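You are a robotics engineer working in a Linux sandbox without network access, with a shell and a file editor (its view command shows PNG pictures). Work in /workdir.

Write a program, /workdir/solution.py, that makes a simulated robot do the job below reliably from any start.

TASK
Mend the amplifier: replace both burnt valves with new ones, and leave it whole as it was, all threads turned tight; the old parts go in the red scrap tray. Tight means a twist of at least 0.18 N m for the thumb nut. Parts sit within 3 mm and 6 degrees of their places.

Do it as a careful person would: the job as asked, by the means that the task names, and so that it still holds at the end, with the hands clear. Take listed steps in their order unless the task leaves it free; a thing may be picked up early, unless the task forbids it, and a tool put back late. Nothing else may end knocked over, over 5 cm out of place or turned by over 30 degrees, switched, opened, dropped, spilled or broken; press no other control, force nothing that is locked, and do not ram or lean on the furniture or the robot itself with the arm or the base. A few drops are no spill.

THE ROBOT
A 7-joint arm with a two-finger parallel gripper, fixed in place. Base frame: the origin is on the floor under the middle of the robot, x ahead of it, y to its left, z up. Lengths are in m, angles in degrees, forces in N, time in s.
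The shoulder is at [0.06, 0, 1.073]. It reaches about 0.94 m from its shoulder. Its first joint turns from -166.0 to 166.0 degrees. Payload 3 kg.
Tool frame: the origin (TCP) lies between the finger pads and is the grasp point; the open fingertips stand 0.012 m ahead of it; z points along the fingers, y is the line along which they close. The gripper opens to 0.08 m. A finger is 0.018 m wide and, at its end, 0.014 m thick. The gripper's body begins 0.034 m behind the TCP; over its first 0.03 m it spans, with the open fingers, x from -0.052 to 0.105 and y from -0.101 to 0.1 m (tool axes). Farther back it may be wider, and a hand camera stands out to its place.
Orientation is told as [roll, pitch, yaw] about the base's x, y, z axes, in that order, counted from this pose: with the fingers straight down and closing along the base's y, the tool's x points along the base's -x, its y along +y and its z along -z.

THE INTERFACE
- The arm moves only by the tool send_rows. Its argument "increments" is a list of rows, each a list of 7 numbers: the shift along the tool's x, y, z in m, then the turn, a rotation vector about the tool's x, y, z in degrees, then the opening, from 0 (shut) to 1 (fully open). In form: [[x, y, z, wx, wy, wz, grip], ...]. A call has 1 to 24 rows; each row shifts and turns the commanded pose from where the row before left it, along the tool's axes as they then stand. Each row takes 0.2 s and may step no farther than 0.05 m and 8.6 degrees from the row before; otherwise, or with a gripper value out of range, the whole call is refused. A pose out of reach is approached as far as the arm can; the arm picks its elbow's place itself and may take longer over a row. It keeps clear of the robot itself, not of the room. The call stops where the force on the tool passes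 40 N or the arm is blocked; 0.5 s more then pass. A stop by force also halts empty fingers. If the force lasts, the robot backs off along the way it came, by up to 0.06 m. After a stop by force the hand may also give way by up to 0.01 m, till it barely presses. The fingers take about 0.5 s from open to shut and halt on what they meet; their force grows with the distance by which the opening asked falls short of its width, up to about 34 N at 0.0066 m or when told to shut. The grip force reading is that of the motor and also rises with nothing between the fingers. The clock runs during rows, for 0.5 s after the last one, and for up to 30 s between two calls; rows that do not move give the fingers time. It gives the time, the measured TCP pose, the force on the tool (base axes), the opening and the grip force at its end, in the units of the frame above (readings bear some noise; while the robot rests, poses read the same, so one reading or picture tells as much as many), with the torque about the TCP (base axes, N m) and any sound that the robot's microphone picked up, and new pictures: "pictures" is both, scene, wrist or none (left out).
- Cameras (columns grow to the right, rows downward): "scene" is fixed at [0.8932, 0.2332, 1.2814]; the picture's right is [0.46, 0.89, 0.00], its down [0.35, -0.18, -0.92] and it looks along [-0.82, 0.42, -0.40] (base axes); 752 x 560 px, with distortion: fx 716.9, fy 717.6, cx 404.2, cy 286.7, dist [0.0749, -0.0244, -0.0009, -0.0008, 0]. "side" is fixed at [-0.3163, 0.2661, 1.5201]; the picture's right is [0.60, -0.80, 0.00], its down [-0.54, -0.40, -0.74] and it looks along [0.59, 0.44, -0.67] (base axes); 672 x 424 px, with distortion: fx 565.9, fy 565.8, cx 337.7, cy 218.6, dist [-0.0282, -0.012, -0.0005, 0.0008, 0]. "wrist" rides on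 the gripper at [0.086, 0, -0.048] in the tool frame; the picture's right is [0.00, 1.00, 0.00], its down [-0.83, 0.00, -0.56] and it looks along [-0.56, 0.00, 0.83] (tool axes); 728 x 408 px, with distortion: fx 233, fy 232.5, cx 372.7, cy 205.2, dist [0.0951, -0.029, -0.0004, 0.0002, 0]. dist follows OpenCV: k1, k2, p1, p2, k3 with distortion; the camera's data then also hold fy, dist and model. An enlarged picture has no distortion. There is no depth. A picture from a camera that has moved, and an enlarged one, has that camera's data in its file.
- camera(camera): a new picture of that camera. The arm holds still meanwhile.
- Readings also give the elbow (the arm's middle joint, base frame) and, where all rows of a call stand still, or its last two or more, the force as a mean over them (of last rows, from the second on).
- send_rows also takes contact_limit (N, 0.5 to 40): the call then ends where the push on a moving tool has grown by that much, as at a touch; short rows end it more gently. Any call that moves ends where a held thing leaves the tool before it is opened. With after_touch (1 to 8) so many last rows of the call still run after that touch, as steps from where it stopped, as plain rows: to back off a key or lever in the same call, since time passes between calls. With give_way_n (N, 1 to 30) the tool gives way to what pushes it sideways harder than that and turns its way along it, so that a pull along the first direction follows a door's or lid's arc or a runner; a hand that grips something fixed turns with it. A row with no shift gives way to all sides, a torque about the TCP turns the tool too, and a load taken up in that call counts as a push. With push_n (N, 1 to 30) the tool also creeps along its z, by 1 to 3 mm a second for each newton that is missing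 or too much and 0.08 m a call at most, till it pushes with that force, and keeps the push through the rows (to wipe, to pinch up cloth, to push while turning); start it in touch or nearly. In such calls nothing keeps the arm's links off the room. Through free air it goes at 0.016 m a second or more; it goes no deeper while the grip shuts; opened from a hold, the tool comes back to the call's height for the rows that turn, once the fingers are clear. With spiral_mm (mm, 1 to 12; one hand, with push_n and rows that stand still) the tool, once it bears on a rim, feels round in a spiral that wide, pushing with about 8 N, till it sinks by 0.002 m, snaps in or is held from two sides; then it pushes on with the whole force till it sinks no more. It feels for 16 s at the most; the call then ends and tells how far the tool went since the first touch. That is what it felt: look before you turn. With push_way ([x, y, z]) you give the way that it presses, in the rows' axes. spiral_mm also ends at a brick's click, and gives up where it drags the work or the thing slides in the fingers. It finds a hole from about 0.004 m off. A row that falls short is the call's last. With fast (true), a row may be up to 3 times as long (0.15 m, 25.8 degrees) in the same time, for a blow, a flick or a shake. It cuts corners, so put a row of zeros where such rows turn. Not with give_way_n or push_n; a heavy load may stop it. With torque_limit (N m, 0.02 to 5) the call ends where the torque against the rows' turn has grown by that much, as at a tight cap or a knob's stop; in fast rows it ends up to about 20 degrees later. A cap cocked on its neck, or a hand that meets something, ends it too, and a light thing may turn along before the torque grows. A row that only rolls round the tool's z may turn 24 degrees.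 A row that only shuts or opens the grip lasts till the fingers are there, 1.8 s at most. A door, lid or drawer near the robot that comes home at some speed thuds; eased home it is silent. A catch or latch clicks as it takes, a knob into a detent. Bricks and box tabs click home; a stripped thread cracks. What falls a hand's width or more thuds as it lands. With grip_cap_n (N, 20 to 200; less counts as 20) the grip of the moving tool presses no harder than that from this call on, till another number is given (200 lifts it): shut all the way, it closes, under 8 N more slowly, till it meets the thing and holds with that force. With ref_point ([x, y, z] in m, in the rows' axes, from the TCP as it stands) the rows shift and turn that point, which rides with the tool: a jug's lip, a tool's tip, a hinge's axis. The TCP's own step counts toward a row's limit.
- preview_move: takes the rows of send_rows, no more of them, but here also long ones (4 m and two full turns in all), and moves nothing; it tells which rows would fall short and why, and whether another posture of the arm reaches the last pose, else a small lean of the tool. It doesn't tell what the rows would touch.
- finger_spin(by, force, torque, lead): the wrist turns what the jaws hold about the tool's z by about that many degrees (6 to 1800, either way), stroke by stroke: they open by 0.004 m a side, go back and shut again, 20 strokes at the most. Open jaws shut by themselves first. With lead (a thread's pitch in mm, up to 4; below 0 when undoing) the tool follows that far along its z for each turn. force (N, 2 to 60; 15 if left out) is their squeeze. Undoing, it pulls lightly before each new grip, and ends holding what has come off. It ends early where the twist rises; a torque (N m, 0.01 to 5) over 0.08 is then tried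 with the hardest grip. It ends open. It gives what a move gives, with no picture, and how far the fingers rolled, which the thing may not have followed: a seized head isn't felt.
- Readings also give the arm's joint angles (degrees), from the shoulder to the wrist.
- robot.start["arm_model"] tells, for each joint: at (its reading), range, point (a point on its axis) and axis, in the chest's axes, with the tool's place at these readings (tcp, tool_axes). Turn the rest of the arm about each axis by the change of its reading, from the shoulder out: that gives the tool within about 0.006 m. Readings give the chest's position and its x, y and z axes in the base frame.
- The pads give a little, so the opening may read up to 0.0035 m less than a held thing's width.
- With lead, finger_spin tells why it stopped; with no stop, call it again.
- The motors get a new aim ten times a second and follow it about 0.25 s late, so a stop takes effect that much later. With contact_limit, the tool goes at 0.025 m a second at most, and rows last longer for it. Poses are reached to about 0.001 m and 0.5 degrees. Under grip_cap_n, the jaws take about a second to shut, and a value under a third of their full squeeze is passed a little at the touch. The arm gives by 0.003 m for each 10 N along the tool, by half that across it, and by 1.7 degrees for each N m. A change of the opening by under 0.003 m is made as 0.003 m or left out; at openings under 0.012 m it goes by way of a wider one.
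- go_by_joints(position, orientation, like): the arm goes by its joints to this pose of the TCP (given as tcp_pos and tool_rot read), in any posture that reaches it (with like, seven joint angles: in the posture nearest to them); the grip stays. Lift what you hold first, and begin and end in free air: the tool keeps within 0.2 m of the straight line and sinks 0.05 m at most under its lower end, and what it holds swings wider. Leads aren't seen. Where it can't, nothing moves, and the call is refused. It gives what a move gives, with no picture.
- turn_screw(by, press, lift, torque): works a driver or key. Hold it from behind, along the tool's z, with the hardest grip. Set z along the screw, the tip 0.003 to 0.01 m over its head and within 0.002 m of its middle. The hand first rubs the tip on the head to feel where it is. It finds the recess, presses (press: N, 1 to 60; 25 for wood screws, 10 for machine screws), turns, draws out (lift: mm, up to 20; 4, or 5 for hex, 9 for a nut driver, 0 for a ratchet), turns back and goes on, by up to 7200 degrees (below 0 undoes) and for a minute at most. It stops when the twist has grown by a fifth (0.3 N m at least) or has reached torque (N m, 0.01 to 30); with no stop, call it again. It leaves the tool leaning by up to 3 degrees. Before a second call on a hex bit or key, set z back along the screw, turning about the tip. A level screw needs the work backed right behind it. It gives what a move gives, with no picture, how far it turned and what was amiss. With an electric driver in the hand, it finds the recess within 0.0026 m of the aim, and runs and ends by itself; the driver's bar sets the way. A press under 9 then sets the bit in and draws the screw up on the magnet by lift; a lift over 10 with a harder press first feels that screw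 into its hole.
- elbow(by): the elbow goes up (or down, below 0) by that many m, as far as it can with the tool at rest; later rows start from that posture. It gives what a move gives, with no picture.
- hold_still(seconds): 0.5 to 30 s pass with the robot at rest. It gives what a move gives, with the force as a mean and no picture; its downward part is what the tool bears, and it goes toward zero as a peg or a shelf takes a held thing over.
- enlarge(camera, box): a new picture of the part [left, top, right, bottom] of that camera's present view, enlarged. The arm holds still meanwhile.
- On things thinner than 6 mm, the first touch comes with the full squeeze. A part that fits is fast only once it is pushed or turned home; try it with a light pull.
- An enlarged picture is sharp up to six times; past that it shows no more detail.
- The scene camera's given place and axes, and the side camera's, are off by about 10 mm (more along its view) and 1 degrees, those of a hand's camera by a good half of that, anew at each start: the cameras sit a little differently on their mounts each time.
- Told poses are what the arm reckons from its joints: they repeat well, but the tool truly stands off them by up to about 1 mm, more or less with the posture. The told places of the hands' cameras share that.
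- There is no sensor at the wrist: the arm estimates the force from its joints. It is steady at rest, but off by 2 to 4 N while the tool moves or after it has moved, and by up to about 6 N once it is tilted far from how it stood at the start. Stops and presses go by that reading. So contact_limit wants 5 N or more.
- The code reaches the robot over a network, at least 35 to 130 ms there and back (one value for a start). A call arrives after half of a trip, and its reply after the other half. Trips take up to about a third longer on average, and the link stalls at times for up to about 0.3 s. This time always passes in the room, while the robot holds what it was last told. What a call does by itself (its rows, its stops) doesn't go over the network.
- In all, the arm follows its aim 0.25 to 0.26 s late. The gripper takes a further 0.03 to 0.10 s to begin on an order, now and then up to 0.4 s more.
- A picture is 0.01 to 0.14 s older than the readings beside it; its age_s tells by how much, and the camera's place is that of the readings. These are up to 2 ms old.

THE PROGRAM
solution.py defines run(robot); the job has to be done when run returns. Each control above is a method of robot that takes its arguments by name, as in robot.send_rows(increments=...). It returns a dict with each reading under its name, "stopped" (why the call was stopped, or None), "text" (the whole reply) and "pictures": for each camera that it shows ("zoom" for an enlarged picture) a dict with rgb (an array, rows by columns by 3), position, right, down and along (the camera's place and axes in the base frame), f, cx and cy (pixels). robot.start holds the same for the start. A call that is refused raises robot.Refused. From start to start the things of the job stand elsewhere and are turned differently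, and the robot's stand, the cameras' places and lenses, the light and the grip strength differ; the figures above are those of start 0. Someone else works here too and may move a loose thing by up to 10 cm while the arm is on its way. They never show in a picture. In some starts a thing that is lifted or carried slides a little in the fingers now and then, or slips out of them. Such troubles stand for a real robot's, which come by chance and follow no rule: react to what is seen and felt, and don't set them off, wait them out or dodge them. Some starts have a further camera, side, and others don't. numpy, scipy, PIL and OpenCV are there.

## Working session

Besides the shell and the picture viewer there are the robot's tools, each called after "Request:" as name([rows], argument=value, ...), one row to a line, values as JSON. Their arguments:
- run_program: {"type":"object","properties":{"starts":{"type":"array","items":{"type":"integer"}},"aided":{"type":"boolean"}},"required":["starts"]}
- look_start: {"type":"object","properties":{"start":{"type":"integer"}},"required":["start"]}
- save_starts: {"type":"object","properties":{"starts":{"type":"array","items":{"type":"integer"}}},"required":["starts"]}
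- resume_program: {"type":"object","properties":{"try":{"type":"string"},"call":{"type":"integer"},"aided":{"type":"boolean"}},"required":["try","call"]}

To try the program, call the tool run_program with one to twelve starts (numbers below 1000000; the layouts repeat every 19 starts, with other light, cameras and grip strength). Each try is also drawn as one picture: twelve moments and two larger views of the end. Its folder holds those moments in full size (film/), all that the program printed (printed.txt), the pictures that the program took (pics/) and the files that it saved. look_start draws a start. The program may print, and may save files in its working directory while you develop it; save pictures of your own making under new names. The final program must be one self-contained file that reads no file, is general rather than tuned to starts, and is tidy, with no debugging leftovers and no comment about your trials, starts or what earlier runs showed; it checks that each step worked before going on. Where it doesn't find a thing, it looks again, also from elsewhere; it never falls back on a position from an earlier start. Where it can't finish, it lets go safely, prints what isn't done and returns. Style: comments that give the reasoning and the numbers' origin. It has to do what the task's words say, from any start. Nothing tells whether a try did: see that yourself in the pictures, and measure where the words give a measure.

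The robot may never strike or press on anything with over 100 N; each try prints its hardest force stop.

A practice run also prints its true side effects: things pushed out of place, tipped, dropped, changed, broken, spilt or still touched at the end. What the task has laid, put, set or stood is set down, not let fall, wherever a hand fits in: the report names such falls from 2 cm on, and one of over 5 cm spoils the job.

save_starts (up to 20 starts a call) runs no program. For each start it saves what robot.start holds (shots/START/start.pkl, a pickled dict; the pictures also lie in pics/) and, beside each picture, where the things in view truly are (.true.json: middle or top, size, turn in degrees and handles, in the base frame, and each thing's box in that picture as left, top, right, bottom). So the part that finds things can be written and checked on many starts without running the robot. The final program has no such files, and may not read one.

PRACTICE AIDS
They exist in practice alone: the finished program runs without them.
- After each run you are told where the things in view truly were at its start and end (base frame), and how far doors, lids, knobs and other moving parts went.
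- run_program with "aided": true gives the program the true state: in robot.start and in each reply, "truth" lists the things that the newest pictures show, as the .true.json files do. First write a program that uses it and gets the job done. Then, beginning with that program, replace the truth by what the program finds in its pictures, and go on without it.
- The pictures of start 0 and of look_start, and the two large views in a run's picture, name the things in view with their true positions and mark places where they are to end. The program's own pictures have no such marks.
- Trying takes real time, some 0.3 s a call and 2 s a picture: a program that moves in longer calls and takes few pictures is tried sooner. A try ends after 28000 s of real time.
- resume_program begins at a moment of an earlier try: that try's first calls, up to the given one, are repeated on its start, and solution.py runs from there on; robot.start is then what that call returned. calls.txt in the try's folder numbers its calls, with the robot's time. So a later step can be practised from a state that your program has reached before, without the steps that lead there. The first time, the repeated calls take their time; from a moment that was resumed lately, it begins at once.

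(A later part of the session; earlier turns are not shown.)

```bash
cd /workdir/dev; cat p70_find.py
```

```text
# ---------------------------------------------------------------------------------------------
# Finding the things on the bench, and finding them again.
# ---------------------------------------------------------------------------------------------

NEW, OLD = ("new 0", "new 1"), ("old 0", "old 1")
# The least pattern score and outline share that are taken for the thing itself.
CONVINCING = dict(amp=(0.3, 0.45), bar=(0.4, 0.45), nut=(0.3, 0.62), tray=(0.45, 0.5), holder=(0.8, 0.45),
                  card=(0.5, 0.6), new=(0.4, 0.45), old=(0.3, 0.4))
RADIUS = dict(amp=0.13, tray=0.125, holder=0.085, bar=0.07, nut=0.03, new=0.06, old=0.06)   # that a picture needs
THREAD = 0.006          # the nut rests on the thread's start this much above its seat


def is_valve(name):
    return kind(name) in ("new", "old")


def standing(pose):
    return pose[1][2, 2] > 0.7


def middle(name, pose):
    return place(pose, [0, 0, 0.029 if is_valve(name) else DECK if name == "amp" else 0.008])


def footing(name, pose):
    """The point under a thing's middle on the level that it rests on."""
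    return np.append(middle(name, pose)[:2], place(pose, SKINS[kind(name)])[:, 2].min())


def same_seat(a, b):
    """Whether two upright poses are on one pin or in one hole."""
    return standing(a) and np.linalg.norm((a[0] - b[0])[:2]) < 0.006 and abs(a[0][2] - b[0][2]) < 0.012


def most_convincing(fits):
    return max(fits, key=lambda pose_and_share: pose_and_share[1])


class Finder(Planner):
    misses = ()             # where the jaws have shut on nothing; twice outweighs what a picture shows

    def amp(self, x=0.0, y=0.0, z=0.0):
        return place(self.scene.poses["amp"], [x, y, z])

    def front(self):
        """The azimuth that the amplifier's front panel faces."""
        return heading(-self.scene.poses["amp"][1][:, 1])

    def on_bench(self, x, y):
        return place(self.scene.frame, [x, y, 0.0])

    def on_deck(self, point):
        x, y, z = local(self.scene.poses["amp"], point)
        return abs(x) < DECK_HALF and DECK_FRONT < y < DECK_BACK and z > DECK - 0.005

    def in_tray(self, point):
        return "tray" in self.scene.poses and np.all(np.abs(local(self.scene.poses["tray"], point)[:2]) < TRAY_HALF)

    def sockets(self):
        """A valve's poses in the sockets: its mark faces the red arrow in front."""
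        return [(self.amp(x, 0, SOCKET_TOP), rot_z(self.front())) for x in SOCKET_X]

    def holes(self):
        return [lifted(self.scene.poses["holder"], HOLDER_HEIGHT, x) for x in HOLE_X]

    def vacant(self, seats, but=None):
        valves = [pose for name, pose in self.scene.poses.items() if is_valve(name) and name != but]
        return [seat for seat in seats if all(np.linalg.norm(pose[0] - seat[0]) > 0.015 for pose in valves)]

    def seats(self, name):
        """The places on the amplifier that hold a part."""
        if is_valve(name):
            return self.sockets()
        heights = dict(bar=POST_TOP, nut=NUT_SEAT)
        return [lifted(self.scene.poses["amp"], heights[name])] if name in heights else []

    def mounted(self, name):
        return name in self.scene.poses and any(same_seat(self.scene.poses[name], seat) for seat in self.seats(name))

    # The amplifier

    def find_amp(self):
        """Look down on the benches, first where the fixed cameras show the red tray, then all round."""
        pictures = self.robot.start["pictures"]
        trays = [spot_tray(View(pictures[camera])) for camera in pictures if camera != "wrist"]
        azimuths = [self.kin.azimuth(tray) + 15 for tray in trays if tray is not None]
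        azimuths += [*np.arange(azimuths[-1] + 40 if azimuths else self.kin.azimuth(self.p), 141, 40),
                     *range(120, -141, -40)]
        doubtful = []
        for azimuth in azimuths:
            # From 0.4 m over the bench, the wide hand camera takes in all of it.
            out = self.kin.shoulder + 0.45 * direction(azimuth)
            with contextlib.suppress(NoRoom):
                self.travel(np.append(out[:2], BENCH_GUESS + 0.41), down(azimuth))
            view = self.picture()
            tray = spot_tray(view)
            if tray is not None:
                score, amp = spot_amp(view, tray, self.kin.shoulder)
                say('amp?', azimuth, score)
                if score < 0.6:
                    doubtful.append((score, amp, view, tray))
                elif self.calibrate(amp):
                    return view, tray
        for score, amp, view, tray in sorted(doubtful, key=lambda sight: -sight[0])[:2]:
            if score > CONVINCING["bar"][0] and self.calibrate(amp):
                return view, tray
        raise GiveUp("the amplifier was not found")

    def set_amp(self, amp):
        amp = amp[0], rot_z(heading(amp[1][:, 0]))
        self.scene.bench, self.scene.frame = amp[0][2], amp
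        self.scene.poses.update(amp=amp, bar=lifted(amp, POST_TOP), nut=lifted(amp, NUT_SEAT))
        self.scene.poses.update(zip(OLD, self.sockets()))
        self.scene.poses["card"] = self.amp(0.42, 0.14), amp[1]         # till it is measured: a wide one

    def calibrate(self, rough):
        """Measure the amplifier from six sides, which also tells how the hand camera sits on its mount."""
        self.set_amp(rough)
        views = []
        for side, elevation, distance, lean in ((0, 75, 0.36, -20), (0, 85, 0.2, 0), (-80, 60, 0.2, 0),
                                                (0, 45, 0.18, 25), (80, 60, 0.2, 0), (170, 80, 0.22, 0)):
            yaw = self.front() + 180 + side
            views.append(self.look(self.amp(0, -0.005, 0.10), 0.075, distance, yaw + 180, elevation,
                                   yaw=yaw, lean=lean * np.cross(-UP, direction(yaw))))

        def adjust(amp, z_doubt):
            """Fit the outlines; nine tenths of them find their edge when the fit has settled."""
            for _ in range(3):
                pose, share = fit(views, whole_amp_outlines, amp, [0.02, 0.02, z_doubt, 0.03, 0.03, 5],
                                  [0.008, 0.005, 0.003, 0.002, 0.0015, 0.001], assembled_solids(amp), calibrate=True)
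                say('calibrate', pose[0], heading(pose[1][:, 0]), share, self.mount)
                self.set_amp(pose)
                if share > 0.8:
                    break
                amp = self.scene.frame
            return share > 0.7

        if adjust(sight_on_nut(views, rough), 0.005):
            # The pictures hardly tell the amplifier's height from the camera's; a touch on the nut does.
            top = self.feel_top(self.amp(z=NUT_SEAT + NUT_HEIGHT), 0.018)
            if top is not None and adjust(lifted(self.scene.frame, top - self.amp(z=NUT_SEAT + NUT_HEIGHT)[2]), 0.0001):
                # The grey deck is lit as the parts are, so it tells the cast better than the fingers did.
                self.gains *= views[0].balance(plane(self.scene.frame, (-0.11, 0.11), (-0.015, 0.04), DECK, 0.004))
                say("gains", self.gains)
                return True
        self.mount[:], self.scene = 0, Scene()
        return False

    def move_amp(self, pose):
        """Take a new pose for the amplifier, and for all that rides on it."""
        level = np.append(pose[0][:2], self.scene.bench), rot_z(heading(pose[1][:, 0]))
        change = chain(level, inverse(self.scene.poses["amp"]))
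        for name in [name for name, old in self.scene.poses.items() if name == "amp" or self.on_deck(old[0])]:
            self.scene.poses[name] = chain(change, self.scene.poses[name])

    def find_amp_again(self):
        for side in (None, 0, 60, -60):
            if side is not None:
                score, pose = spot("amp", self.wide_view(self.amp(), side), self.ground(self.amp()), 0.12)[0]
                if score < CONVINCING["amp"][0]:
                    continue
                self.move_amp(pose)
            last = self.scene.poses["amp"]
            views = self.close_views("amp", last)
            # The red arrows give the rough place; the deck's edge alone is easily taken for the panel's lower one.
            starts = [last] + [spot("amp", view, self.ground(last[0]), 0.03)[0][1] for view in views]
            pose, share = most_convincing(self.measure("amp", views, start, rough=False) for start in starts)
            say('amp again', share, 1000 * (pose[0] - self.amp()), rotvec(pose[1] @ self.scene.poses["amp"][1].T))
            if share > CONVINCING["amp"][1]:
                # A smaller change is within this measurement's error; the first one was finer.
                moved = np.linalg.norm(place(pose, [0.05, 0, 0]) - self.amp(0.05)) > 0.0015
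                return self.move_amp(pose) if moved else None
        raise GiveUp("the amplifier was not found again")

    # Loose things

    def measure(self, name, views, pose, rough=True):
        """A resting thing's pose and the share of its outlines that the views confirm.

        A rough pose may be 15 mm and 20 degrees off, any other 3 mm and 3 degrees.
        """
        outlines, solids = LOOKS[kind(name)][4], self.scene.solids(name, "bench", "clutter")
        if self.held:
            solids += SOLIDS[kind(self.held)](self.held_pose())
        if is_valve(name):
            return self.measure_valve(views, pose, solids, rough)
        if name == "nut" and rough:
            return self.measure_nut(views, pose, solids)
        pose = hunt(views, outlines, pose, [0.005, 0.005, 0, 0, 0, 4], solids) if rough else pose
        yaw_doubt = 0.01 if name == "nut" and abs(pose[1][2, 2]) > 0.9 else 5
        return fit(views, outlines, pose, [0.01, 0.01, 0.0004, 0.05, 0.05, yaw_doubt], [0.003, 0.0015, 0.001], solids)

    def measure_nut(self, views, pose, solids):
        """On the stud it may be at any height; after a fall it may lie on its head or side, or lean."""
        if same_seat(pose, *self.seats("nut")):
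            trials = [(pose, [0.001, 0.001, 0.004, 0, 0, 0])]
        else:
            level = footing("nut", pose)
            trials = [(resting("nut", level, R), [0.005, 0.005, 0, 0, 0, 0]) for R in (np.eye(3), rot_y(180))]
            trials += [(resting("nut", level, rot_z(yaw) @ rot_y(tilt)), [0.005, 0.005, 0, 0, 0, 20])
                       for yaw in range(0, 360, 60) for tilt in (NUT_LEAN, 90)]
        return most_convincing(fit(views, nut_outlines, hunt(views, nut_outlines, pose, spread, solids),
                                   np.maximum(np.divide(spread, 3), [0.002, 0.002, 0.0003, 0.05, 0.05, 0.01]),
                                   [0.002, 0.0015, 0.001], solids) for pose, spread in trials)

    def measure_valve(self, views, pose, solids, rough):
        if standing(pose):
            pose = hunt(views, upright_outlines, pose, [0.003, 0.003, 0, 0, 0, 0], solids) if rough else pose
            return fit(views, upright_outlines, pose, [0.002, 0.002, 0.0003, 0.1, 0.1, 0.01], [0.0015, 0.001], solids)
        if "holder" in self.scene.poses:        # its shaded side and its holes would pass for the black base
            views = [view.without([place(self.scene.poses["holder"], SKINS["holder"])], 0.0005) for view in views]
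        reaches = [0.002, 0.0015, 0.001]
        if not rough:
            return fit(views, valve_outlines, pose, [0.001, 0.001, 0.0002, 0.1, 0.1, 1], reaches, solids)
        level, found = footing("new", pose), []
        # On its base and its thinner glass a valve dips by 2 degrees; with its pins on the holder, by 11.
        for dip, doubt in ((2, 0.0), (11, 0.08)):
            pose = resting("new", level, rot_z(heading(pose[1][:, 2])) @ rot_y(90 + dip))
            pose = hunt(views, valve_outlines, pose, [0.006, 0.006, 0, 0, 0, 10], solids)
            pose, share = fit(views, valve_outlines, pose, [0.002, 0.002, 0.0004, 0.3, 0.3, 3], reaches, solids)
            found.append((pose, share - doubt))
        return most_convincing(found)

    def close_views(self, name, pose):
        if is_valve(name) and not standing(pose):
            pins = heading(-pose[1][:, 2])
            sides = [(pins, 88), (pins - 50, 60), (pins + 50, 60)]
        else:
            sides = [(self.front(), 55 if is_valve(name) else 80), (self.front() + 45, 55)]
        radius = RADIUS[kind(name)]
        return [self.look(middle(name, pose), radius, 0.12 + radius, *side) for side in sides]

    def examine(self, name, pose, views=None):
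        """Look closely at a place. If the thing is there, the scene takes its measured pose."""
        self.scene.poses[name] = pose
        pose, share = self.measure(name, views or self.close_views(name, pose), pose)
        del self.scene.poses[name]
        say('examine', name, share, 1000 * local(self.scene.frame, middle(name, pose)), wrap(heading(pose[1][:, 2 if is_valve(name) and not standing(pose) else 0]) - self.front() - 90))
        refuted = sum(np.linalg.norm(middle(name, pose) - point) < 0.008 for point in self.misses) > 1
        if share > CONVINCING[kind(name)][1] and not refuted and not self.sunk(name, pose):
            self.scene.poses[name] = pose
        return name in self.scene.poses

    def sunk(self, name, pose):
        """Whether a loose thing would be inside the amplifier there; its black parts can pass for a valve."""
        if kind(name) not in SKINS or any(same_seat(pose, seat) for seat in self.seats(name)):
            return False
        return nearest(amp_solids(self.scene.poses["amp"])[2:], place(pose, SKINS[kind(name)])).min() < -0.005

    def confirm(self, name):
        """One picture from where the hand is: is the thing still in its place? A loose one's is trimmed."""
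        pose = self.scene.poses[name]
        now, share = self.measure(name, [self.picture(middle(name, pose), RADIUS[kind(name)])], pose, rough=False)
        say('confirm', name, share, 1000 * (middle(name, now) - middle(name, pose)), rotvec(now[1] @ pose[1].T)[2])
        if name == "amp" or self.mounted(name):
            return share > 0.25 and np.linalg.norm(now[0] - pose[0]) < 0.0035
        if share > 0.3:
            self.scene.poses[name] = now
        return share > 0.3

    def ground(self, point, height=0.0):
        return np.append(point[:2], self.scene.bench + height), self.scene.frame[1]

    def wide_view(self, centre, side=0.0):
        return self.look(self.ground(centre)[0], 0.19, 0.33, self.front() + side, 80)

    def pick_out(self, name, view, centre, half, heights=(0.0,), strictness=1.0):
        """Find a thing in a wide view: the likeliest places are looked at closely till one is it."""
        self.scene.poses.pop(name, None)
        solids = self.scene.solids("bench", "clutter")
        spots = [(score, pose) for height in heights
                 for score, pose in spot(kind(name), view, self.ground(centre, height), half, solids, count=3)
                 if (self.on_deck(middle(name, pose)) if height else self.scene.inboard(pose[0]) > 0)]
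        for score, pose in sorted(spots, key=lambda pair: -pair[0])[:3]:
            pose = pose[0] + TRAY_FLOOR * UP * self.in_tray(middle(name, pose)), pose[1]
            say('spot', name, score, 1000 * local(self.scene.frame, middle(name, pose)))
            views = [view] if name in ("tray", "card") else None        # large enough to be measured from afar
            if score > strictness * CONVINCING[kind(name)][0] and self.examine(name, pose, views):
                return True
        return False

    def find(self, name, near):
        """Search the seats and the bench round a place, then all over, then less choosily from another side."""
        self.scene.poses.pop(name, None)
        seats = self.vacant(self.sockets() + self.holes()) if is_valve(name) else self.seats(name)

        def on_a_seat(low, high):
            return any(self.examine(name, lifted(seat, THREAD * (name == "nut"))) for seat in seats
                       if low <= np.linalg.norm((seat[0] - near)[:2]) < high)

        def on_a_level(centre, side=0, strictness=1.0):
            heights = [0.0] if name in ("tray", "holder") else [0.0, DECK]
            return self.pick_out(name, self.wide_view(centre, side), centre, 0.15, heights, strictness)

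        centres = self.on_bench(0.29, -0.01), self.on_bench(0.0, -0.12), self.on_bench(0.0, 0.08)
        if not (on_a_seat(0.0, 0.03) or on_a_level(near) or on_a_seat(0.03, np.inf) or any(map(on_a_level, centres))
                or any(on_a_level(centre, 120, 0.6) for centre in (near, *centres))):
            raise GiveUp(f"{name} was not found")

    def find_again(self, name, last):
        """Look for a thing where it was last, and if it isn't there, round about."""
        if name == "tray" or kind(name) == "old" and self.in_tray(middle(name, last)):
            return self.check_tray([old for old in OLD if old == name or self.scrapped(old)])
        if name == "amp" or self.mounted(name):
            self.find_amp_again()
        if name in ("amp", "card") or name in self.scene.poses and self.examine(name, self.scene.poses[name]):
            return
        self.find(name, middle(name, last))
        # The bar and the holder look alike either way round; the lesser turn is the likelier one.
        p, R = self.scene.poses[name]
        if name in ("bar", "holder") and R[:, 0] @ last[1][:, 0] < 0:
            self.scene.poses[name] = p, R @ rot_z(180)

    def scrapped(self, name):
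        return name in self.scene.poses and self.in_tray(middle(name, self.scene.poses[name]))

    def check_tray(self, names):
        """These old valves should lie in the tray; any that it lacks is searched for."""
        count, poses = self.count_scrap()
        tray = self.scene.poses["tray"]
        poses += [resting("old", place(tray, [0, 0, TRAY_FLOOR]), tray[1] @ LYING)] * 2     # if they lie askew
        for k, name in enumerate(names):
            self.scene.poses[name] = poses[k]
            if count < k + 0.55:
                self.find(name, tray[0])

    def count_scrap(self):
        """Look into the tray. Returns how many valves' worth of its red is covered, and their poses."""
        for _ in range(3):
            last = self.scene.poses["tray"]
            view = self.look(last[0], RADIUS["tray"], 0.24, self.front(), 88)
            if self.examine("tray", last, [view]):
                floor = lifted(self.scene.poses["tray"], TRAY_FLOOR)
                x, y = np.subtract(TRAY_HALF, TRAY_WALL + 0.002)
                colours = Colours(*view.read_plane(plane(floor, (-x, x), (-y, y), BASE_RADIUS, 0.001)))
                count = np.sum(colours.seen & (colours.red < 0.5)) / 2100       # mm2 of a lying valve
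                spots = spot("old", view, floor, TRAY_HALF, count=2)
                say('scrap', count, [round(float(score), 2) for score, _ in spots])
                return count, [pose for score, pose in spots if score > CONVINCING["old"][0] and self.in_tray(pose[0])]
            self.find("tray", last[0])
        raise GiveUp("the tray does not stay in its place")

    def find_standing(self, names):
        """See whether new valves that are not yet found stand in the holder."""
        views = self.close_views("holder", self.scene.poses["holder"])
        for hole in self.vacant(self.holes()):
            missing = [name for name in names if name not in self.scene.poses]
            if missing:
                self.examine(missing[0], hole, views)
        return all(name in self.scene.poses for name in names)

    def survey(self):
        overview, tray = self.find_amp()
        wide_card, corner = self.scene.poses["card"], self.amp(0.29, 0.16)
        if not self.pick_out("card", self.wide_view(corner), corner, (0.2, 0.05)):
            self.scene.poses["card"] = wide_card
        right = self.wide_view(self.amp(0.29, -0.01))
        for name, centre, half in (("tray", tray, 0.06), ("holder", self.amp(0.29, 0.03), 0.12)):
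            if not self.pick_out(name, right, centre, half):
                self.find(name, centre)
        self.find_standing(NEW)
        front = self.wide_view(self.amp(0.0, -0.12))
        for name in NEW:
            if not (name in self.scene.poses or self.pick_out(name, right, self.amp(0.29, 0.03), 0.13)
                    or self.pick_out(name, front, self.amp(0, -0.12), (0.2, 0.08))):
                self.find(name, self.amp(0.36, 0.08))
        self.scene.edge, clutter = map_bench([overview, right, front], self.scene.frame, self.scene.solids("bench"))
        self.scene.clutter = [clutter]

    def locate_mark(self, name):
        """Go round a standing valve till its mark shows; its pose is then turned to face that way."""
        pose = self.scene.poses[name]
        unseen, tried = np.ones(360, bool), []
        for _ in range(5):
            # Next comes the side with the most that is still unseen, and that was not tried yet.
            gain = ndimage.uniform_filter1d(unseen.astype(float), 110, mode="wrap")
            azimuths = np.arange(360) + heading(pose[1][:, 0])
            gain -= 0.001 * np.abs(wrap(azimuths - self.front())) + sum(np.abs(wrap(azimuths - a)) < 25 for a in tried)
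            tried.append(azimuths[np.argmax(gain)])
            view = self.look(place(pose, [0, 0, 0.014]), 0.035, 0.15, tried[-1], 48)
            now, share = self.measure(name, [view], pose)
            clear = find_mark(view, now, self.scene.solids(name, "bench", "clutter"))
            say('mark', share, np.nanmax(np.append(clear, -9)), np.argmax(np.nan_to_num(clear)), int(np.isfinite(clear).sum()), 1000 * local(self.scene.frame, now[0]))
            if share < 0.35:
                raise Mishap(name, "it does not stand where it did")
            unseen &= np.isnan(clear)
            if np.any(clear > 0.2):
                self.scene.poses[name] = now[0], now[1] @ rot_z(np.nanargmax(clear))
                return True
        return False
```

```bash
cd /workdir/dev; cat p80_handle.py; cat p15_shapes.py
```

```text
# ---------------------------------------------------------------------------------------------
# Taking and putting.
# ---------------------------------------------------------------------------------------------

GRIP = 40.0             # N; above what the jaws have, but under a cap they shut gently
STILL = np.zeros(6)


class Handler(Finder):
    def __init__(self, robot):
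        self.grasp = None       # the latest one
        self.doubted = {}       # the last known poses of things that have to be looked at again
        self.vetoed = None      # the thing that a picture from the hover has just failed to show
        self.snapped = False    # whether a snap was heard since the latest grip
        self.refusals = 0       # how often the held thing would not go where it should
        super().__init__(robot)

    def note(self, reply):
        """Every reply is checked for a slip."""
        super().note(reply)
        self.snapped |= "snap" in reply["text"]
        name = self.held
        if name:
            gone = self.opening < 0.005 or "left the tool" in (reply["stopped"] or "")
            if gone or abs(self.opening - self.grasp.width) > 0.006:
                self.doubted[name] = self.held_pose()
                self.held, self.grasp = None if gone else name, self.grasp._replace(width=self.opening)
                raise Mishap(name, "it slipped out of the fingers" if gone else "it turned in the fingers")
        return reply

    def check_from_hover(self, name):
        """Things get moved. A view may also just be a poor one, so it can't object twice running."""
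        if not self.confirm(name) and self.vetoed != name:
            self.vetoed = name
            raise Mishap(name, "it does not seem to be where it was")
        self.vetoed = None

    def fail(self, tool, name, message):
        """Give up this try; the next one will avoid this pose of the tool if it can."""
        self.failed.append(tool)
        self.refusals += 1
        raise Mishap(name, message)

    def grip(self, plan):
        """Go to a thing, look at it once more from just above, and shut the jaws on it."""
        name, grasp = plan.name, plan.grasp
        tool = chain(plan.start, grasp.pose)
        say('PLAN', name, plan.cost, 1000 * grasp.pose[0], grasp.pose[1][:, 2], 1000 * grasp.width, 'goal', 1000 * local(self.scene.frame, middle(name, plan.goal)))
        self.grasp, self.asked_opening = grasp, grasp.width + 2 * grasp.gap
        self.travel(tool[0] + HOVER * UP, tool[1])
        before = self.scene.poses[name]
        self.check_from_hover(name)
        p, R = chain(self.scene.poses[name], chain(inverse(before), tool))
        if self.lower(p, R) > 0.0035:
            self.fail(tool, name, "a finger met something on its way down")
        self.set_opening(0.0, grip_cap_n=GRIP)
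        # The pads give, so the opening reads up to 3.5 mm short.
        if not -0.004 < self.opening - grasp.width < 0.003:
            self.misses += (middle(name, before),) * (self.opening < 0.002)
            self.fail(tool, name, "the jaws did not shut to its width")
        self.hold(name)

    def hold(self, name):
        self.held, self.in_hand = name, inverse(self.grasp.pose)
        self.snapped, self.refusals, self.misses = False, 0, ()
        self.scene.poses.pop(name, None)

    def take(self, plan):
        """Grip a thing and lift it. The bar comes off its stud and then straight out over the front."""
        off_stud = plan.name == "bar" and self.mounted("bar")
        self.grip(plan)
        self.lift(STUD_TOP - POST_TOP + 0.006 if off_stud else HOVER)
        if off_stud:
            self.step_out()

    def lift(self, by):
        """Raise the held thing. None weighs 2 N, so with a pull of 12 it is caught and would drag others along."""
        p, before, name = self.p, self.force[2], self.held
        self.rise(by)
        if self.force[2] < min(before, 0.0) - 12:
            self.move(p, step=0.012)
            self.release((p, self.R))
            self.doubted["amp"] = self.scene.poses["amp"]
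            raise Mishap(name, "it is caught")

    def step_out(self):
        """From over the stud to over the bench; between the amplifier's parts the hand can't pick up."""
        self.move(self.p + 0.08 * direction(self.front()), step=0.02)

    def carry(self, goals):
        """Bring the held thing over the best of these goals, and return the tool's pose for it."""
        for may_have_slid in (True, False):
            pairs = [(pose, self.grasp) for pose, _ in goals]
            costs = self.rate(self.held, pairs) + [cost for _, cost in goals] if goals else []
            if not np.isfinite(costs).any():
                raise NoRoom(f"there is no room where {self.held} should go")
            p, R = chain(goals[np.argmin(costs)][0], self.grasp.pose)
            self.travel(p + HOVER * UP, R)
            if not (may_have_slid and self.allow_for_slide()):
                return p, R

    def allow_for_slide(self):
        """A valve that is held from above can slide 30 mm and still hang on. Tells whether it has slid.

        Other grasps drop their thing much sooner, and the camera doesn't see it from the side.
        """
        if not is_valve(self.held) or self.in_hand[1][2, 2] > -0.75:
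            return False
        pose, slides = self.held_pose(), np.arange(11) * 0.003
        view = self.picture(middle(self.held, pose), 0.06)
        shares = [fit([view], held_outlines, lifted(pose, -slide), [0.0005] * 3 + [0.3] * 3, [0.0015, 0.001])[1]
                  for slide in slides]
        say('slide', np.int32(100 * np.array(shares)))
        if max(shares) < max(shares[:2]) + 0.2:         # by chance, a wrong place gains up to 0.13
            return False
        self.in_hand = lifted(self.in_hand, -slides[np.argmax(shares)])
        self.grasp = self.grasp._replace(pose=inverse(self.in_hand))
        return True

    def open_jaws(self):
        self.set_opening(self.grasp.width + 2 * self.grasp.gap)

    def release(self, tool):
        """Let go of the held thing, which should now rest as that pose of the tool has it."""
        name, self.held = self.held, None
        self.scene.poses[name] = self.doubted[name] = chain(tool, self.in_hand)
        self.open_jaws()
        self.rise()

    def set_down(self, p, R):
        """Lower the held thing till it touches.

        If that is much too soon, something is in the way. If it is so at other places too, the thing
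        has slid in the fingers, and the touch is the bench after all.
        """
        if self.lower(p, R, beyond=0.015) > 0.012 * (1 + self.refusals):
            self.fail((p, R), self.closest(), f"{self.held} met something on its way down")
        self.release((p, R))

    def feel_in(self, p, R, rim, spiral):
        """Lower a part into its place; if it lands on a rim, this high up, feel round for the way in.

        Returns how far above its place it ends.
        """
        if 0.6 * rim < self.lower(p, R, beyond=0.008) < rim + 0.005:
            self.send([STILL] * 3, push_n=8, push_way=(self.R.T @ -UP).tolist(), spiral_mm=spiral)
            say('spiral', 1000 * (self.p - p))
        return self.p[2] - p[2]

    def push_home(self):
        """Push harder in steps of about 4 N till the socket snaps, then ease off without pulling.

        It snaps at about 22 N, and a few millimetres of pull would pop the valve out again.
        """
        stopped, pushed = None, 0.0
        while not (self.snapped or stopped) and self.force[2] < 32 and pushed < 0.034:
            stopped = self.shift(-0.002 * UP)
            pushed = 0.0 if stopped else pushed + 0.002     # a stop takes the push back by itself
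        say('pushed', pushed, self.p, self.force, self.snapped)
        self.shift(max(0.0, pushed - 0.002) * UP)

    def back_off(self):
        """After a mishap: open the jaws unless they hold something properly, and get clear."""
        if not self.held and self.asked_opening < self.opening + 0.002:
            self.set_opening(self.opening + 0.01)
        if self.clearances(self.p[None], self.R[None], self.q[None])[0] < 0.02:
            self.rise()

    def let_go_here(self):
        """The last resort: set the held thing down on whatever is under it."""
        self.lower(np.append(self.p[:2], self.scene.bench + FINGERTIP), self.R)
        self.release((self.p, self.R))

def place(pose, points):
    """Points given in a pose's own frame, in the frame that the pose is given in."""
    return pose[0] + np.asarray(points, float) @ pose[1].T


def local(pose, points):
    return (np.asarray(points, float) - pose[0]) @ pose[1]


def chain(a, b):
    return place(a, b[0]), a[1] @ b[1]


def inverse(pose):
    return -pose[0] @ pose[1], pose[1].T


def ring(radius, z, x=0.0, y=0.0, count=48):
    a = np.linspace(0, 2 * np.pi, count, endpoint=False)
    return np.stack([x + radius * np.cos(a), y + radius * np.sin(a), np.full(count, z)], 1)


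def rounded_rectangle(half_x, half_y, radius, z):
    corner = ring(radius, z, count=24)
    return np.vstack([np.roll(corner, -6 * k, 0)[:7] + [sx * (half_x - radius), sy * (half_y - radius), 0]
                      for k, (sx, sy) in enumerate([(1, 1), (-1, 1), (-1, -1), (1, -1)])])


def subdivide(loop, spacing):
    """Evenly spaced points round a closed loop."""
    closed = np.vstack([loop, loop[:1]])
    along = np.concatenate([[0], np.cumsum(np.linalg.norm(np.diff(closed, axis=0), axis=1))])
    at = np.linspace(0, along[-1], max(8, int(along[-1] / spacing)), endpoint=False)
    return np.stack([np.interp(at, along, closed[:, k]) for k in range(3)], 1)


def silhouette(points, eye):
    """The loop that bounds a convex body, given by points of its surface, as seen from eye."""
    seen = (points - eye) @ swing(UP, points.mean(0) - eye)
    flat = (seen[:, :2] / seen[:, 2:]).astype(np.float32)
    return points[cv2.convexHull(1000 * flat, returnPoints=False)[:, 0]]


# Solids are functions that give the signed distance of points (base frame) from them.

def overshoot(excess):
    return np.linalg.norm(np.maximum(excess, 0), axis=-1) + np.minimum(excess.max(-1), 0)


def box(pose, low, high):
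    middle, half = np.add(high, low) / 2, np.subtract(high, low) / 2
    return lambda points: overshoot(np.abs(local(pose, points) - middle) - half)


def cylinder(pose, radius, low, high, x=0.0, y=0.0):
    def distance(points):
        p = local(pose, points) - [x, y, (low + high) / 2]
        return overshoot(np.stack([np.hypot(p[..., 0], p[..., 1]) - radius,
                                   np.abs(p[..., 2]) - (high - low) / 2], -1))
    return distance


def capsule(pose, radius, low, high):
    def distance(points):
        p = local(pose, points)
        return np.linalg.norm(p - np.clip(p, [0, 0, low], [0, 0, high]), axis=-1) - radius
    return distance


def nearest(solids, points):
    distance = np.full(np.shape(points)[:-1], np.inf)
    for solid in solids:
        distance = np.minimum(distance, solid(points))
    return distance
```

```bash
cd /workdir/dev; ls ../runs 2>/dev/null | tail -20; ls ..; cat lg
```

```text
039_start311
043_start304
043_start308
043_start310
044_start310
045_start308
045_start310
046_start310
047_start435
047_start437
047_start444
047_start452
047_start453
047_start456
047_start500
047_start501
047_start502
047_start503
047_start504
047_start505
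__pycache__
dev
mont.py
pics
runs
shots
solution.py
start0
#!/bin/bash
# lg RUN [from] [to] : compact log (notes, stops and unusual replies only); ALL=1 for everything
f=$(ls -d /workdir/runs/$1*/log.txt | head -1)
awk -v a=${2:-0} -v b=${3:-99999} -v all=${ALL:-0} '/^#/{n=substr($1,2)+0} n>=a&&n<=b{ if(all||$0!~/^#/||$0!~/(\] *$|enlarge|camera)/) print ($0~/^#/?"":"@" n " ") $0}' $f | sed -e 's/, /,/g' | cut -c1-${W:-230}
```

```bash
cd /workdir/dev; W=150 ./lg 047_start505 | grep -v "^#" | grep -n -A60 "confirm new 1" | head -120
```

```text
65:@140 confirm new 1 0.0638 [0.2078,0.1017,0.0013] -0.0255
66-@140 MISHAP new 1: it does not seem to be where it was
67-@147 examine new 1 0.1285 [10.0582,6.2995,69.6058] -172.2917
68-@151 examine new 1 0.1795 [43.0975,11.4386,89.0161] -90.0
69-@153 spot new 1 0.5396 [88.0891,47.0322,70.0]
70-@159 examine new 1 0.5067 [85.4278,68.4891,69.6949] -172.0368
71-@159 spot new 1 0.5104 [80.1874,60.8515,70.0]
72-@166 examine new 1 0.4048 [88.0091,73.5452,69.744] -1.5112
73-@166 spot new 1 0.4699 [94.4123,56.6829,70.0]
74-@172 examine new 1 0.4325 [101.9123,80.3907,73.5317] 36.7885
75-@177 examine new 1 0.1664 [-49.6198,-5.6294,88.9917] -90.0
76-@181 examine new 1 0.2092 [303.5903,49.5188,53.1548] 179.9605
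77-@185 examine new 1 0.231 [235.2587,49.8107,53.1358] 179.9605
78-@187 spot new 1 0.5343 [122.7489,62.0814,70.0]
79-@193 examine new 1 0.2496 [106.2952,84.9665,73.5092] 172.2473
80-@193 spot new 1 0.3982 [372.9687,44.8411,16.0]
81-@193 spot new 1 0.3045 [390.5934,24.6323,16.0]
82-@195 spot new 1 0.0017 [-51.2822,-182.036,16.0]
83-@195 spot new 1 0.0015 [-49.0385,-150.4194,16.0]
84-@195 spot new 1 0.0007 [-51.5072,-169.7954,16.0]
85-@197 spot new 1 0.5266 [79.8766,60.0065,70.0]
86-@204 examine new 1 0.5469 [102.5383,70.6489,73.5032] 2.8203
87-@204 spot new 1 0.4455 [44.7489,78.0814,70.0]
88-@210 examine new 1 0.545 [51.6788,84.488,73.5137] -179.9646
89-@210 spot new 1 0.439 [64.9843,80.1386,70.0]
90-@217 examine new 1 0.7219 [72.0428,100.6238,69.6735] 88.3635
91-@219 spot new 1 0.6639 [-49.5877,76.6829,70.0]
92-@226 examine new 1 0.6997 [-63.1797,75.5172,73.5076] -15.5835
93-@226 spot new 1 0.4578 [-69.9109,69.0322,70.0]
94-@232 examine new 1 0.3019 [-98.9059,86.5135,69.6631] -178.7262
95-@232 spot new 1 0.4012 [-50.0902,74.0061,70.0]
96-@238 examine new 1 0.6471 [-68.4883,64.7586,69.7234] -33.0757
97-@240 spot new 1 0.5557 [386.3945,31.6147,16.0]
98-@246 examine new 1 0.5849 [388.4938,28.4479,15.4176] 147.0412
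99-@246 PLAN new 0 4.3121 [-2.0,0.0,40.0] [1.0,0.0,-0.0] 28.6 goal [75.0,-130.4997,15.6762]
100-@248 confirm new 0 0.5841 [-0.6397,-0.0092,-0.0783] -0.0202
101-@249 lower [-0.6651,0.085,-0.1365]
102-@253 lower [0.4121,0.4346,-0.5834]
103-@261 examine new 0 0.6937 [75.5304,-128.9768,15.1877] -90.4751
104-@261 PLAN new 0 8.2349 [-4.6985,0.0,56.7101] [0.9397,0.0,-0.342] 28.6 goal [309.0126,51.0708,53.1669]
105-@263 SHORT 0 [-0.0018,0.0024,0.0064] [121.0,28.9,-21.2,128.3,-25.9,15.7,58.2]
106-@266 confirm new 0 0.5411 [-0.5448,0.5166,-0.0332] 0.0365
107-@267 lower [0.212,-0.4357,-0.0393]
108-@272 lower [1.2002,-0.2578,0.2304]
109-@279 examine holder 0.9273 [274.86,51.1716,8.2235] 179.9338
110-@283 examine new 0 0.6789 [309.8937,51.8508,53.1874] -165.0395
111-@285 mark 0.732 1.1101 79 120 [310.0719,51.9764,24.1608]
112-@285 PLAN new 0 2.5001 [0.0,0.0,44.0] [0.1228,0.1228,-0.9848] 28.6 goal [-38.0,0.0,89.0]
113-@287 confirm new 0 0.7304 [0.1674,0.1194,-0.0046] -0.0
114-@288 lower [-0.0851,-0.1085,-0.2485]
115-@291 MISHAP new 0: it slipped out of the fingers
116-@296 examine new 0 0.2692 [-49.7636,5.0954,89.0203] -90.0
117-@298 spot new 0 0.5955 [-104.5922,38.8483,70.0]
118-@305 examine new 0 0.6074 [-107.9253,48.9695,69.6968] -96.7994
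119-@305 spot new 0 0.5876 [-70.8791,47.3263,70.0]
120-@312 examine new 0 0.254 [-70.0078,55.6456,69.6441] 163.0508
121-@312 spot new 0 0.505 [-92.6593,38.5666,70.0]
122-@318 examine new 0 0.8294 [-97.8726,48.342,69.7052] -89.2132
123-@323 examine new 0 0.1866 [43.0614,11.1686,89.0516] -90.0
124-@327 examine new 0 0.2004 [303.4722,50.5914,53.2057] 179.9338
125-@331 examine new 0 0.2179 [235.1267,49.8298,53.2421] 179.9338
--
164:@436 confirm new 1 0.5294 [0.1719,0.1791,-0.0077] 0.1983
165-@437 lower [0.7306,0.2776,-0.4196]
166-@442 lower [-1.0295,0.0191,-0.7956]
167-@450 examine new 1 0.7035 [76.1201,-130.5754,15.5892] -91.1982
168-@450 PLAN new 1 4.3714 [-1.8794,0.0,49.684] [0.9397,0.0,-0.342] 28.6 goal [286.8872,10.9965,52.975]
169:@453 confirm new 1 0.5162 [-0.3228,0.5422,-0.0083] 0.0184
170-@454 lower [0.3235,-0.0118,0.5297]
171-@459 lower [-0.258,0.2906,1.4485]
172-@465 examine holder 0.923 [253.9169,19.8266,8.0907] 164.8278
173-@469 examine new 1 0.7739 [287.2087,11.2565,52.9791] 29.8416
174-@471 mark 0.7555 0.0135 225 120 [287.4374,11.4937,23.9421]
175-@473 mark 0.7699 0.0128 332 120 [287.5027,10.9967,24.0052]
176-@475 mark 0.7672 0.9972 136 120 [287.6341,11.3248,23.9645]
177-@475 PLAN new 1 3.1611 [0.0,0.0,44.0] [-0.1228,-0.1228,-0.9848] 28.6 goal [38.0,-0.0,89.0]
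178:@478 confirm new 1 0.7132 [0.4749,-0.2533,0.0353] -0.0
179-@479 lower [0.2038,-0.0681,0.0079]
180-@483 slide [74,47,45,40,35,35,39,41,23,16,17]
181-@484 confirm amp 0.9431 [-0.1912,0.1476,-0.1496] -0.061
182-@485 lower [-0.0748,1.1255,4.2076]
183-@487 lower [-0.2748,0.7255,9.5076]
184-@489 lower [-0.4748,0.6255,1.6076]
185-@496 pushed 0.014 [0.0588,0.6988,0.8449] [-0.2,-7.3,22.9] True
186-@499 PLAN bar 0.9856 [0.0,0.0,13.8] [0.0,0.0,-1.0] 32.0 goal [0.0,0.0,138.0]
187-@501 confirm bar 0.9861 [-0.0377,-0.1432,0.0068] -0.0219
188-@502 lower [0.9371,0.412,-0.2072]
189-@506 confirm amp 0.6158 [-0.6671,-0.4031,-0.0085] 0.7169
190-@507 lower [-0.2516,0.7087,1.3076]
191-@513 amp again 0.9844 [-0.4699,-0.2863,0.1229] [-0.0017,-0.0014,0.0075]
192-@517 examine bar 0.961 [-0.7692,0.5068,137.4679] 0.528
193-@517 PLAN nut 0.3939 [0.0,0.0,14.8] [0.0,0.0,-1.0] 26.0 goal [0.0,0.0,146.0]
194-@519 confirm nut 1.0 [0.8702,0.8073,-0.094] -0.0
195-@520 lower [-0.024,0.1021,0.6194]
196-@524 confirm bar 0.9241 [-0.4415,-0.0949,-0.2969] 0.152
197-@525 lower [-0.5516,-0.1913,6.0076]
198-@527 lower [-1.2516,0.9087,0.1076]
199-@528 spin 6.2083
200-@531 spin 2.7087
201-@534 spin 2.709
202-@537 spin 3.0082
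203-@545 twists -0.1767 [0.0,0.34,0.49]
204-@549 lower [0.2484,-0.3913,13.7076]
205-@551 lower [0.5484,-0.4913,13.8076]
206-@552 top -0.1924
207-@552 PLAN holder 0.0653 [0.0,0.0,19.0] [0.0,0.0,-1.0] 56.0 goal [275.0622,51.142,8.3117]
208-@554 confirm holder 0.8835 [0.6467,0.094,0.1469] -0.0197
209-@555 lower [0.0061,0.3634,-0.3299]
210-@559 lower [0.2751,0.6883,-0.304]
211-@565 examine holder 0.9276 [274.8397,51.3338,8.2721] -179.5397
212-@567 examine tray 0.749 [269.0479,-106.1264,6.8883] 9.5847
213-@567 scrap 2.3662 [0.83,0.58]
214-@567 DONE
```

```bash
cd /workdir/dev; W=170 ./lg 047_start505 | grep -v "^#" | sed -n '1,66p;125,166p'; cat ../runs/047_start505/printed.txt | head -40; ls ../runs/047_start505
```

```text
@2 amp? 91.5037 0.6859
@14 calibrate [0.0323,0.7245,0.74] -44.8523 0.9139 [0.0047,-0.0026,-0.0022,0.4881,-0.1226,0.3227]
@16 lower [0.245,-0.0105,23.1206]
@18 lower [0.045,-0.3105,23.4206]
@19 calibrate [0.0323,0.7245,0.7404] -44.8866 0.9303 [0.0047,-0.0024,-0.0026,0.4751,-0.1346,0.3474]
@19 gains [0.9801,0.9929,1.0276]
@21 spot card 1.0 [339.0,149.0,8.0]
@21 examine card 0.787 [341.3417,151.7816,7.9999] -0.055
@23 spot tray 0.9842 [269.9429,-104.7219,8.0]
@23 examine tray 1.0 [269.1857,-106.3613,7.5919] 9.5807
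@23 spot holder 1.4625 [276.0,54.0,8.0]
@27 examine holder 0.9636 [275.013,51.0983,8.1666] 179.9605
@31 examine new 0 0.2028 [307.783,56.6293,53.1604] 179.9605
@31 examine new 0 0.2178 [235.2458,51.5841,53.1578] 179.9605
@33 spot new 0 0.9566 [372.9843,123.8614,16.0]
@39 examine new 0 0.6432 [371.2905,114.1702,15.2078] -105.0702
@39 spot new 1 0.3822 [372.9687,44.8411,16.0]
@39 spot new 1 0.3038 [370.5385,43.0458,16.0]
@39 spot new 1 0.3003 [388.2153,23.3592,16.0]
@39 spot new 1 0.0 [136.9687,-114.8411,16.0]
@39 spot new 1 0.0 [138.9843,-137.8614,16.0]
@39 spot new 1 0.0 [1.1364,-87.1117,16.0]
@42 spot new 1 0.3603 [390.5385,33.0458,16.0]
@42 spot new 1 0.2056 [417.4048,8.4488,16.0]
@42 spot new 1 0.153 [374.9687,48.8411,16.0]
@46 examine new 1 0.1951 [309.6695,56.376,53.1751] 179.9605
@50 examine new 1 0.1932 [235.2979,49.342,53.1343] 179.9605
@52 spot new 1 0.5021 [124.3945,62.3853,70.0]
@59 examine new 1 0.3338 [105.1823,70.1632,73.5185] -178.225
@59 spot new 1 0.408 [372.9687,44.8411,16.0]
@66 examine new 1 0.2415 [385.0021,48.2915,15.6719] 118.5278
@66 spot new 1 0.3824 [145.0358,86.5594,70.0]
@68 spot new 1 0.4824 [7.0706,-14.0229,70.0]
@74 examine new 1 0.4698 [17.6946,-3.3531,69.6407] -171.2771
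@74 PLAN nut 0.0002 [0.0,0.0,14.8] [0.0,0.0,-1.0] 26.0 goal [0.0,0.0,146.0]
@76 confirm nut 0.9479 [0.182,0.065,-0.1688] -0.0
@77 lower [-0.9516,-0.0913,-0.9924]
@79 spin 1.3084
@82 spin 4.8084
@85 spin 9.4078
@91 lower [-0.0128,-0.77,-1.0924]
@97 examine nut 0.9949 [-44.4926,-116.0184,7.8823] 44.8866
@97 PLAN bar 1.9075 [0.0,0.0,13.8] [0.0,0.0,-1.0] 32.0 goal [-104.7954,-175.6773,8.0]
@99 confirm bar 0.9648 [-0.4232,0.5666,-0.4223] 0.038
@100 lower [0.3484,-0.2913,-1.3924]
@105 lower [0.3729,0.5222,-1.3924]
@111 examine bar 0.9756 [-105.6294,-175.5865,7.708] 0.044
@111 PLAN old 0 4.0325 [0.0,0.0,44.0] [0.6428,0.0,-0.766] 28.6 goal [230.3065,-116.3569,32.2499]
@113 confirm old 0 0.4702 [0.6929,-0.1885,-0.0062] 0.0
@114 lower [0.2716,0.0919,-0.1924]
@119 slide [26,22,24,27,28,30,27,18,22,19,22]
@120 confirm tray 0.5807 [0.3546,1.5881,-0.2533] -1.156
@121 lower [-0.1187,0.2752,-1.5422]
@125 examine tray 0.6537 [268.9321,-105.8628,7.2049] 9.5681
@125 scrap 1.08 [0.64,0.24]
@125 PLAN old 1 4.4291 [0.0,0.0,44.0] [0.342,0.0,-0.9397] 28.6 goal [308.9388,-102.5542,31.8704]
@127 confirm old 1 0.3544 [-0.9823,0.5839,0.0482] -0.0
@128 lower [-0.1748,0.1255,-0.1924]
@132 slide [66,47,37,33,34,36,41,26,25,20,28]
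@133 confirm tray 0.99 [-0.1271,-0.0251,0.0816] -0.0753
@134 lower [0.1274,0.7905,-0.5654]
@138 examine tray 0.7704 [268.8569,-106.15,6.992] 9.5519
@138 scrap 2.3557 [0.77,0.51]
@138 PLAN new 1 11.9274 [-7.5175,0.0,7.2638] [0.9397,0.0,0.342] 32.0 goal [105.0,-145.4997,15.6762]
@140 confirm new 1 0.0638 [0.2078,0.1017,0.0013] -0.0255
@140 MISHAP new 1: it does not seem to be where it was
@331 examine new 0 0.2179 [235.1267,49.8298,53.2421] 179.9338
@333 spot new 0 0.4888 [120.7489,64.0814,70.0]
@339 examine new 0 0.5312 [92.4134,70.4661,73.5354] 177.0801
@339 spot new 0 0.283 [145.0358,82.5594,70.0]
@339 spot new 0 0.1339 [464.4928,28.2046,16.0]
@341 spot new 0 0.6534 [-63.0157,44.1386,70.0]
@347 examine new 0 0.3482 [-59.2589,68.1294,69.6871] 95.1067
@347 spot new 0 0.3388 [-47.2822,23.964,70.0]
@347 spot new 0 0.3159 [-79.7834,-4.0421,70.0]
@349 spot new 0 0.6128 [-71.6055,34.3853,70.0]
@355 examine new 0 0.7459 [-73.4479,41.222,69.497] -150.2626
@355 PLAN new 0 9.4419 [-3.0,8.9066,36.6625] [1.0,-0.0,0.0] 74.1202 goal [105.0,-145.4997,15.6762]
@358 confirm new 0 0.4594 [0.0913,0.3575,0.0034] 0.0755
@359 lower [-0.2399,1.0249,-0.5536]
@363 lower [-0.597,-0.4197,-1.1993]
@371 examine new 0 0.8222 [110.2736,-149.4125,15.3124] -81.1708
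@371 PLAN new 0 9.0709 [-4.6985,0.0,56.7101] [0.9397,0.0,-0.342] 28.6 goal [308.861,51.1282,53.2228]
@374 confirm new 0 0.5192 [-0.2019,0.4511,0.0207] 0.0366
@375 lower [0.4444,-0.1312,0.5469]
@381 lower [0.6677,0.497,4.2747]
@383 lower [0.6677,-0.003,4.3747]
@389 examine holder 0.9257 [275.0622,51.142,8.3117] 179.9591
@393 examine new 0 0.6825 [308.3475,50.7354,53.2692] -165.0662
@395 mark 0.7168 -0.0036 0 120 [308.1712,50.9011,24.2542]
@397 mark 0.8223 0.0004 183 120 [308.2022,50.9813,24.2182]
@399 mark 0.7913 1.0077 315 120 [308.8172,51.4177,24.2781]
@399 PLAN new 0 2.9977 [0.0,0.0,44.0] [0.1228,0.1228,-0.9848] 28.6 goal [-38.0,0.0,89.0]
@402 confirm new 0 0.7165 [-0.4096,-0.0164,0.054] -0.0
@403 lower [0.1783,0.1291,0.2755]
@408 slide [79,50,47,48,45,40,43,34,27,27,23]
@409 confirm amp 0.966 [0.4278,0.3156,0.1384] -0.0591
@410 lower [-0.0284,-0.0081,1.8076]
@418 pushed 0.016 [0.0051,0.7517,0.845] [0.8,-7.2,24.8] True
@421 PLAN holder 5.0594 [0.0,0.0,19.0] [0.0,0.0,-1.0] 56.0 goal [255.0,20.0005,8.0063]
@423 confirm holder 0.8754 [0.2406,0.5205,-0.0853] -0.047
@424 lower [-0.1669,-0.1309,0.4813]
@428 lower [-0.334,0.6942,1.2013]
@434 examine holder 0.9535 [254.0657,19.8917,7.9792] 164.8416
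@434 PLAN new 1 10.9833 [-8.4383,9.3563,37.7722] [0.988,0.0419,-0.1487] 74.1202 goal [75.0,-130.4997,15.6762]
@436 confirm new 1 0.5294 [0.1719,0.1791,-0.0077] 0.1983
@437 lower [0.7306,0.2776,-0.4196]
@442 lower [-1.0295,0.0191,-0.7956]
new 1: it does not seem to be where it was
new 0: it slipped out of the fingers
The amplifier is mended.
calls.txt
film
film.png
log.txt
pics
printed.txt
solution.py
tape.pkl
```

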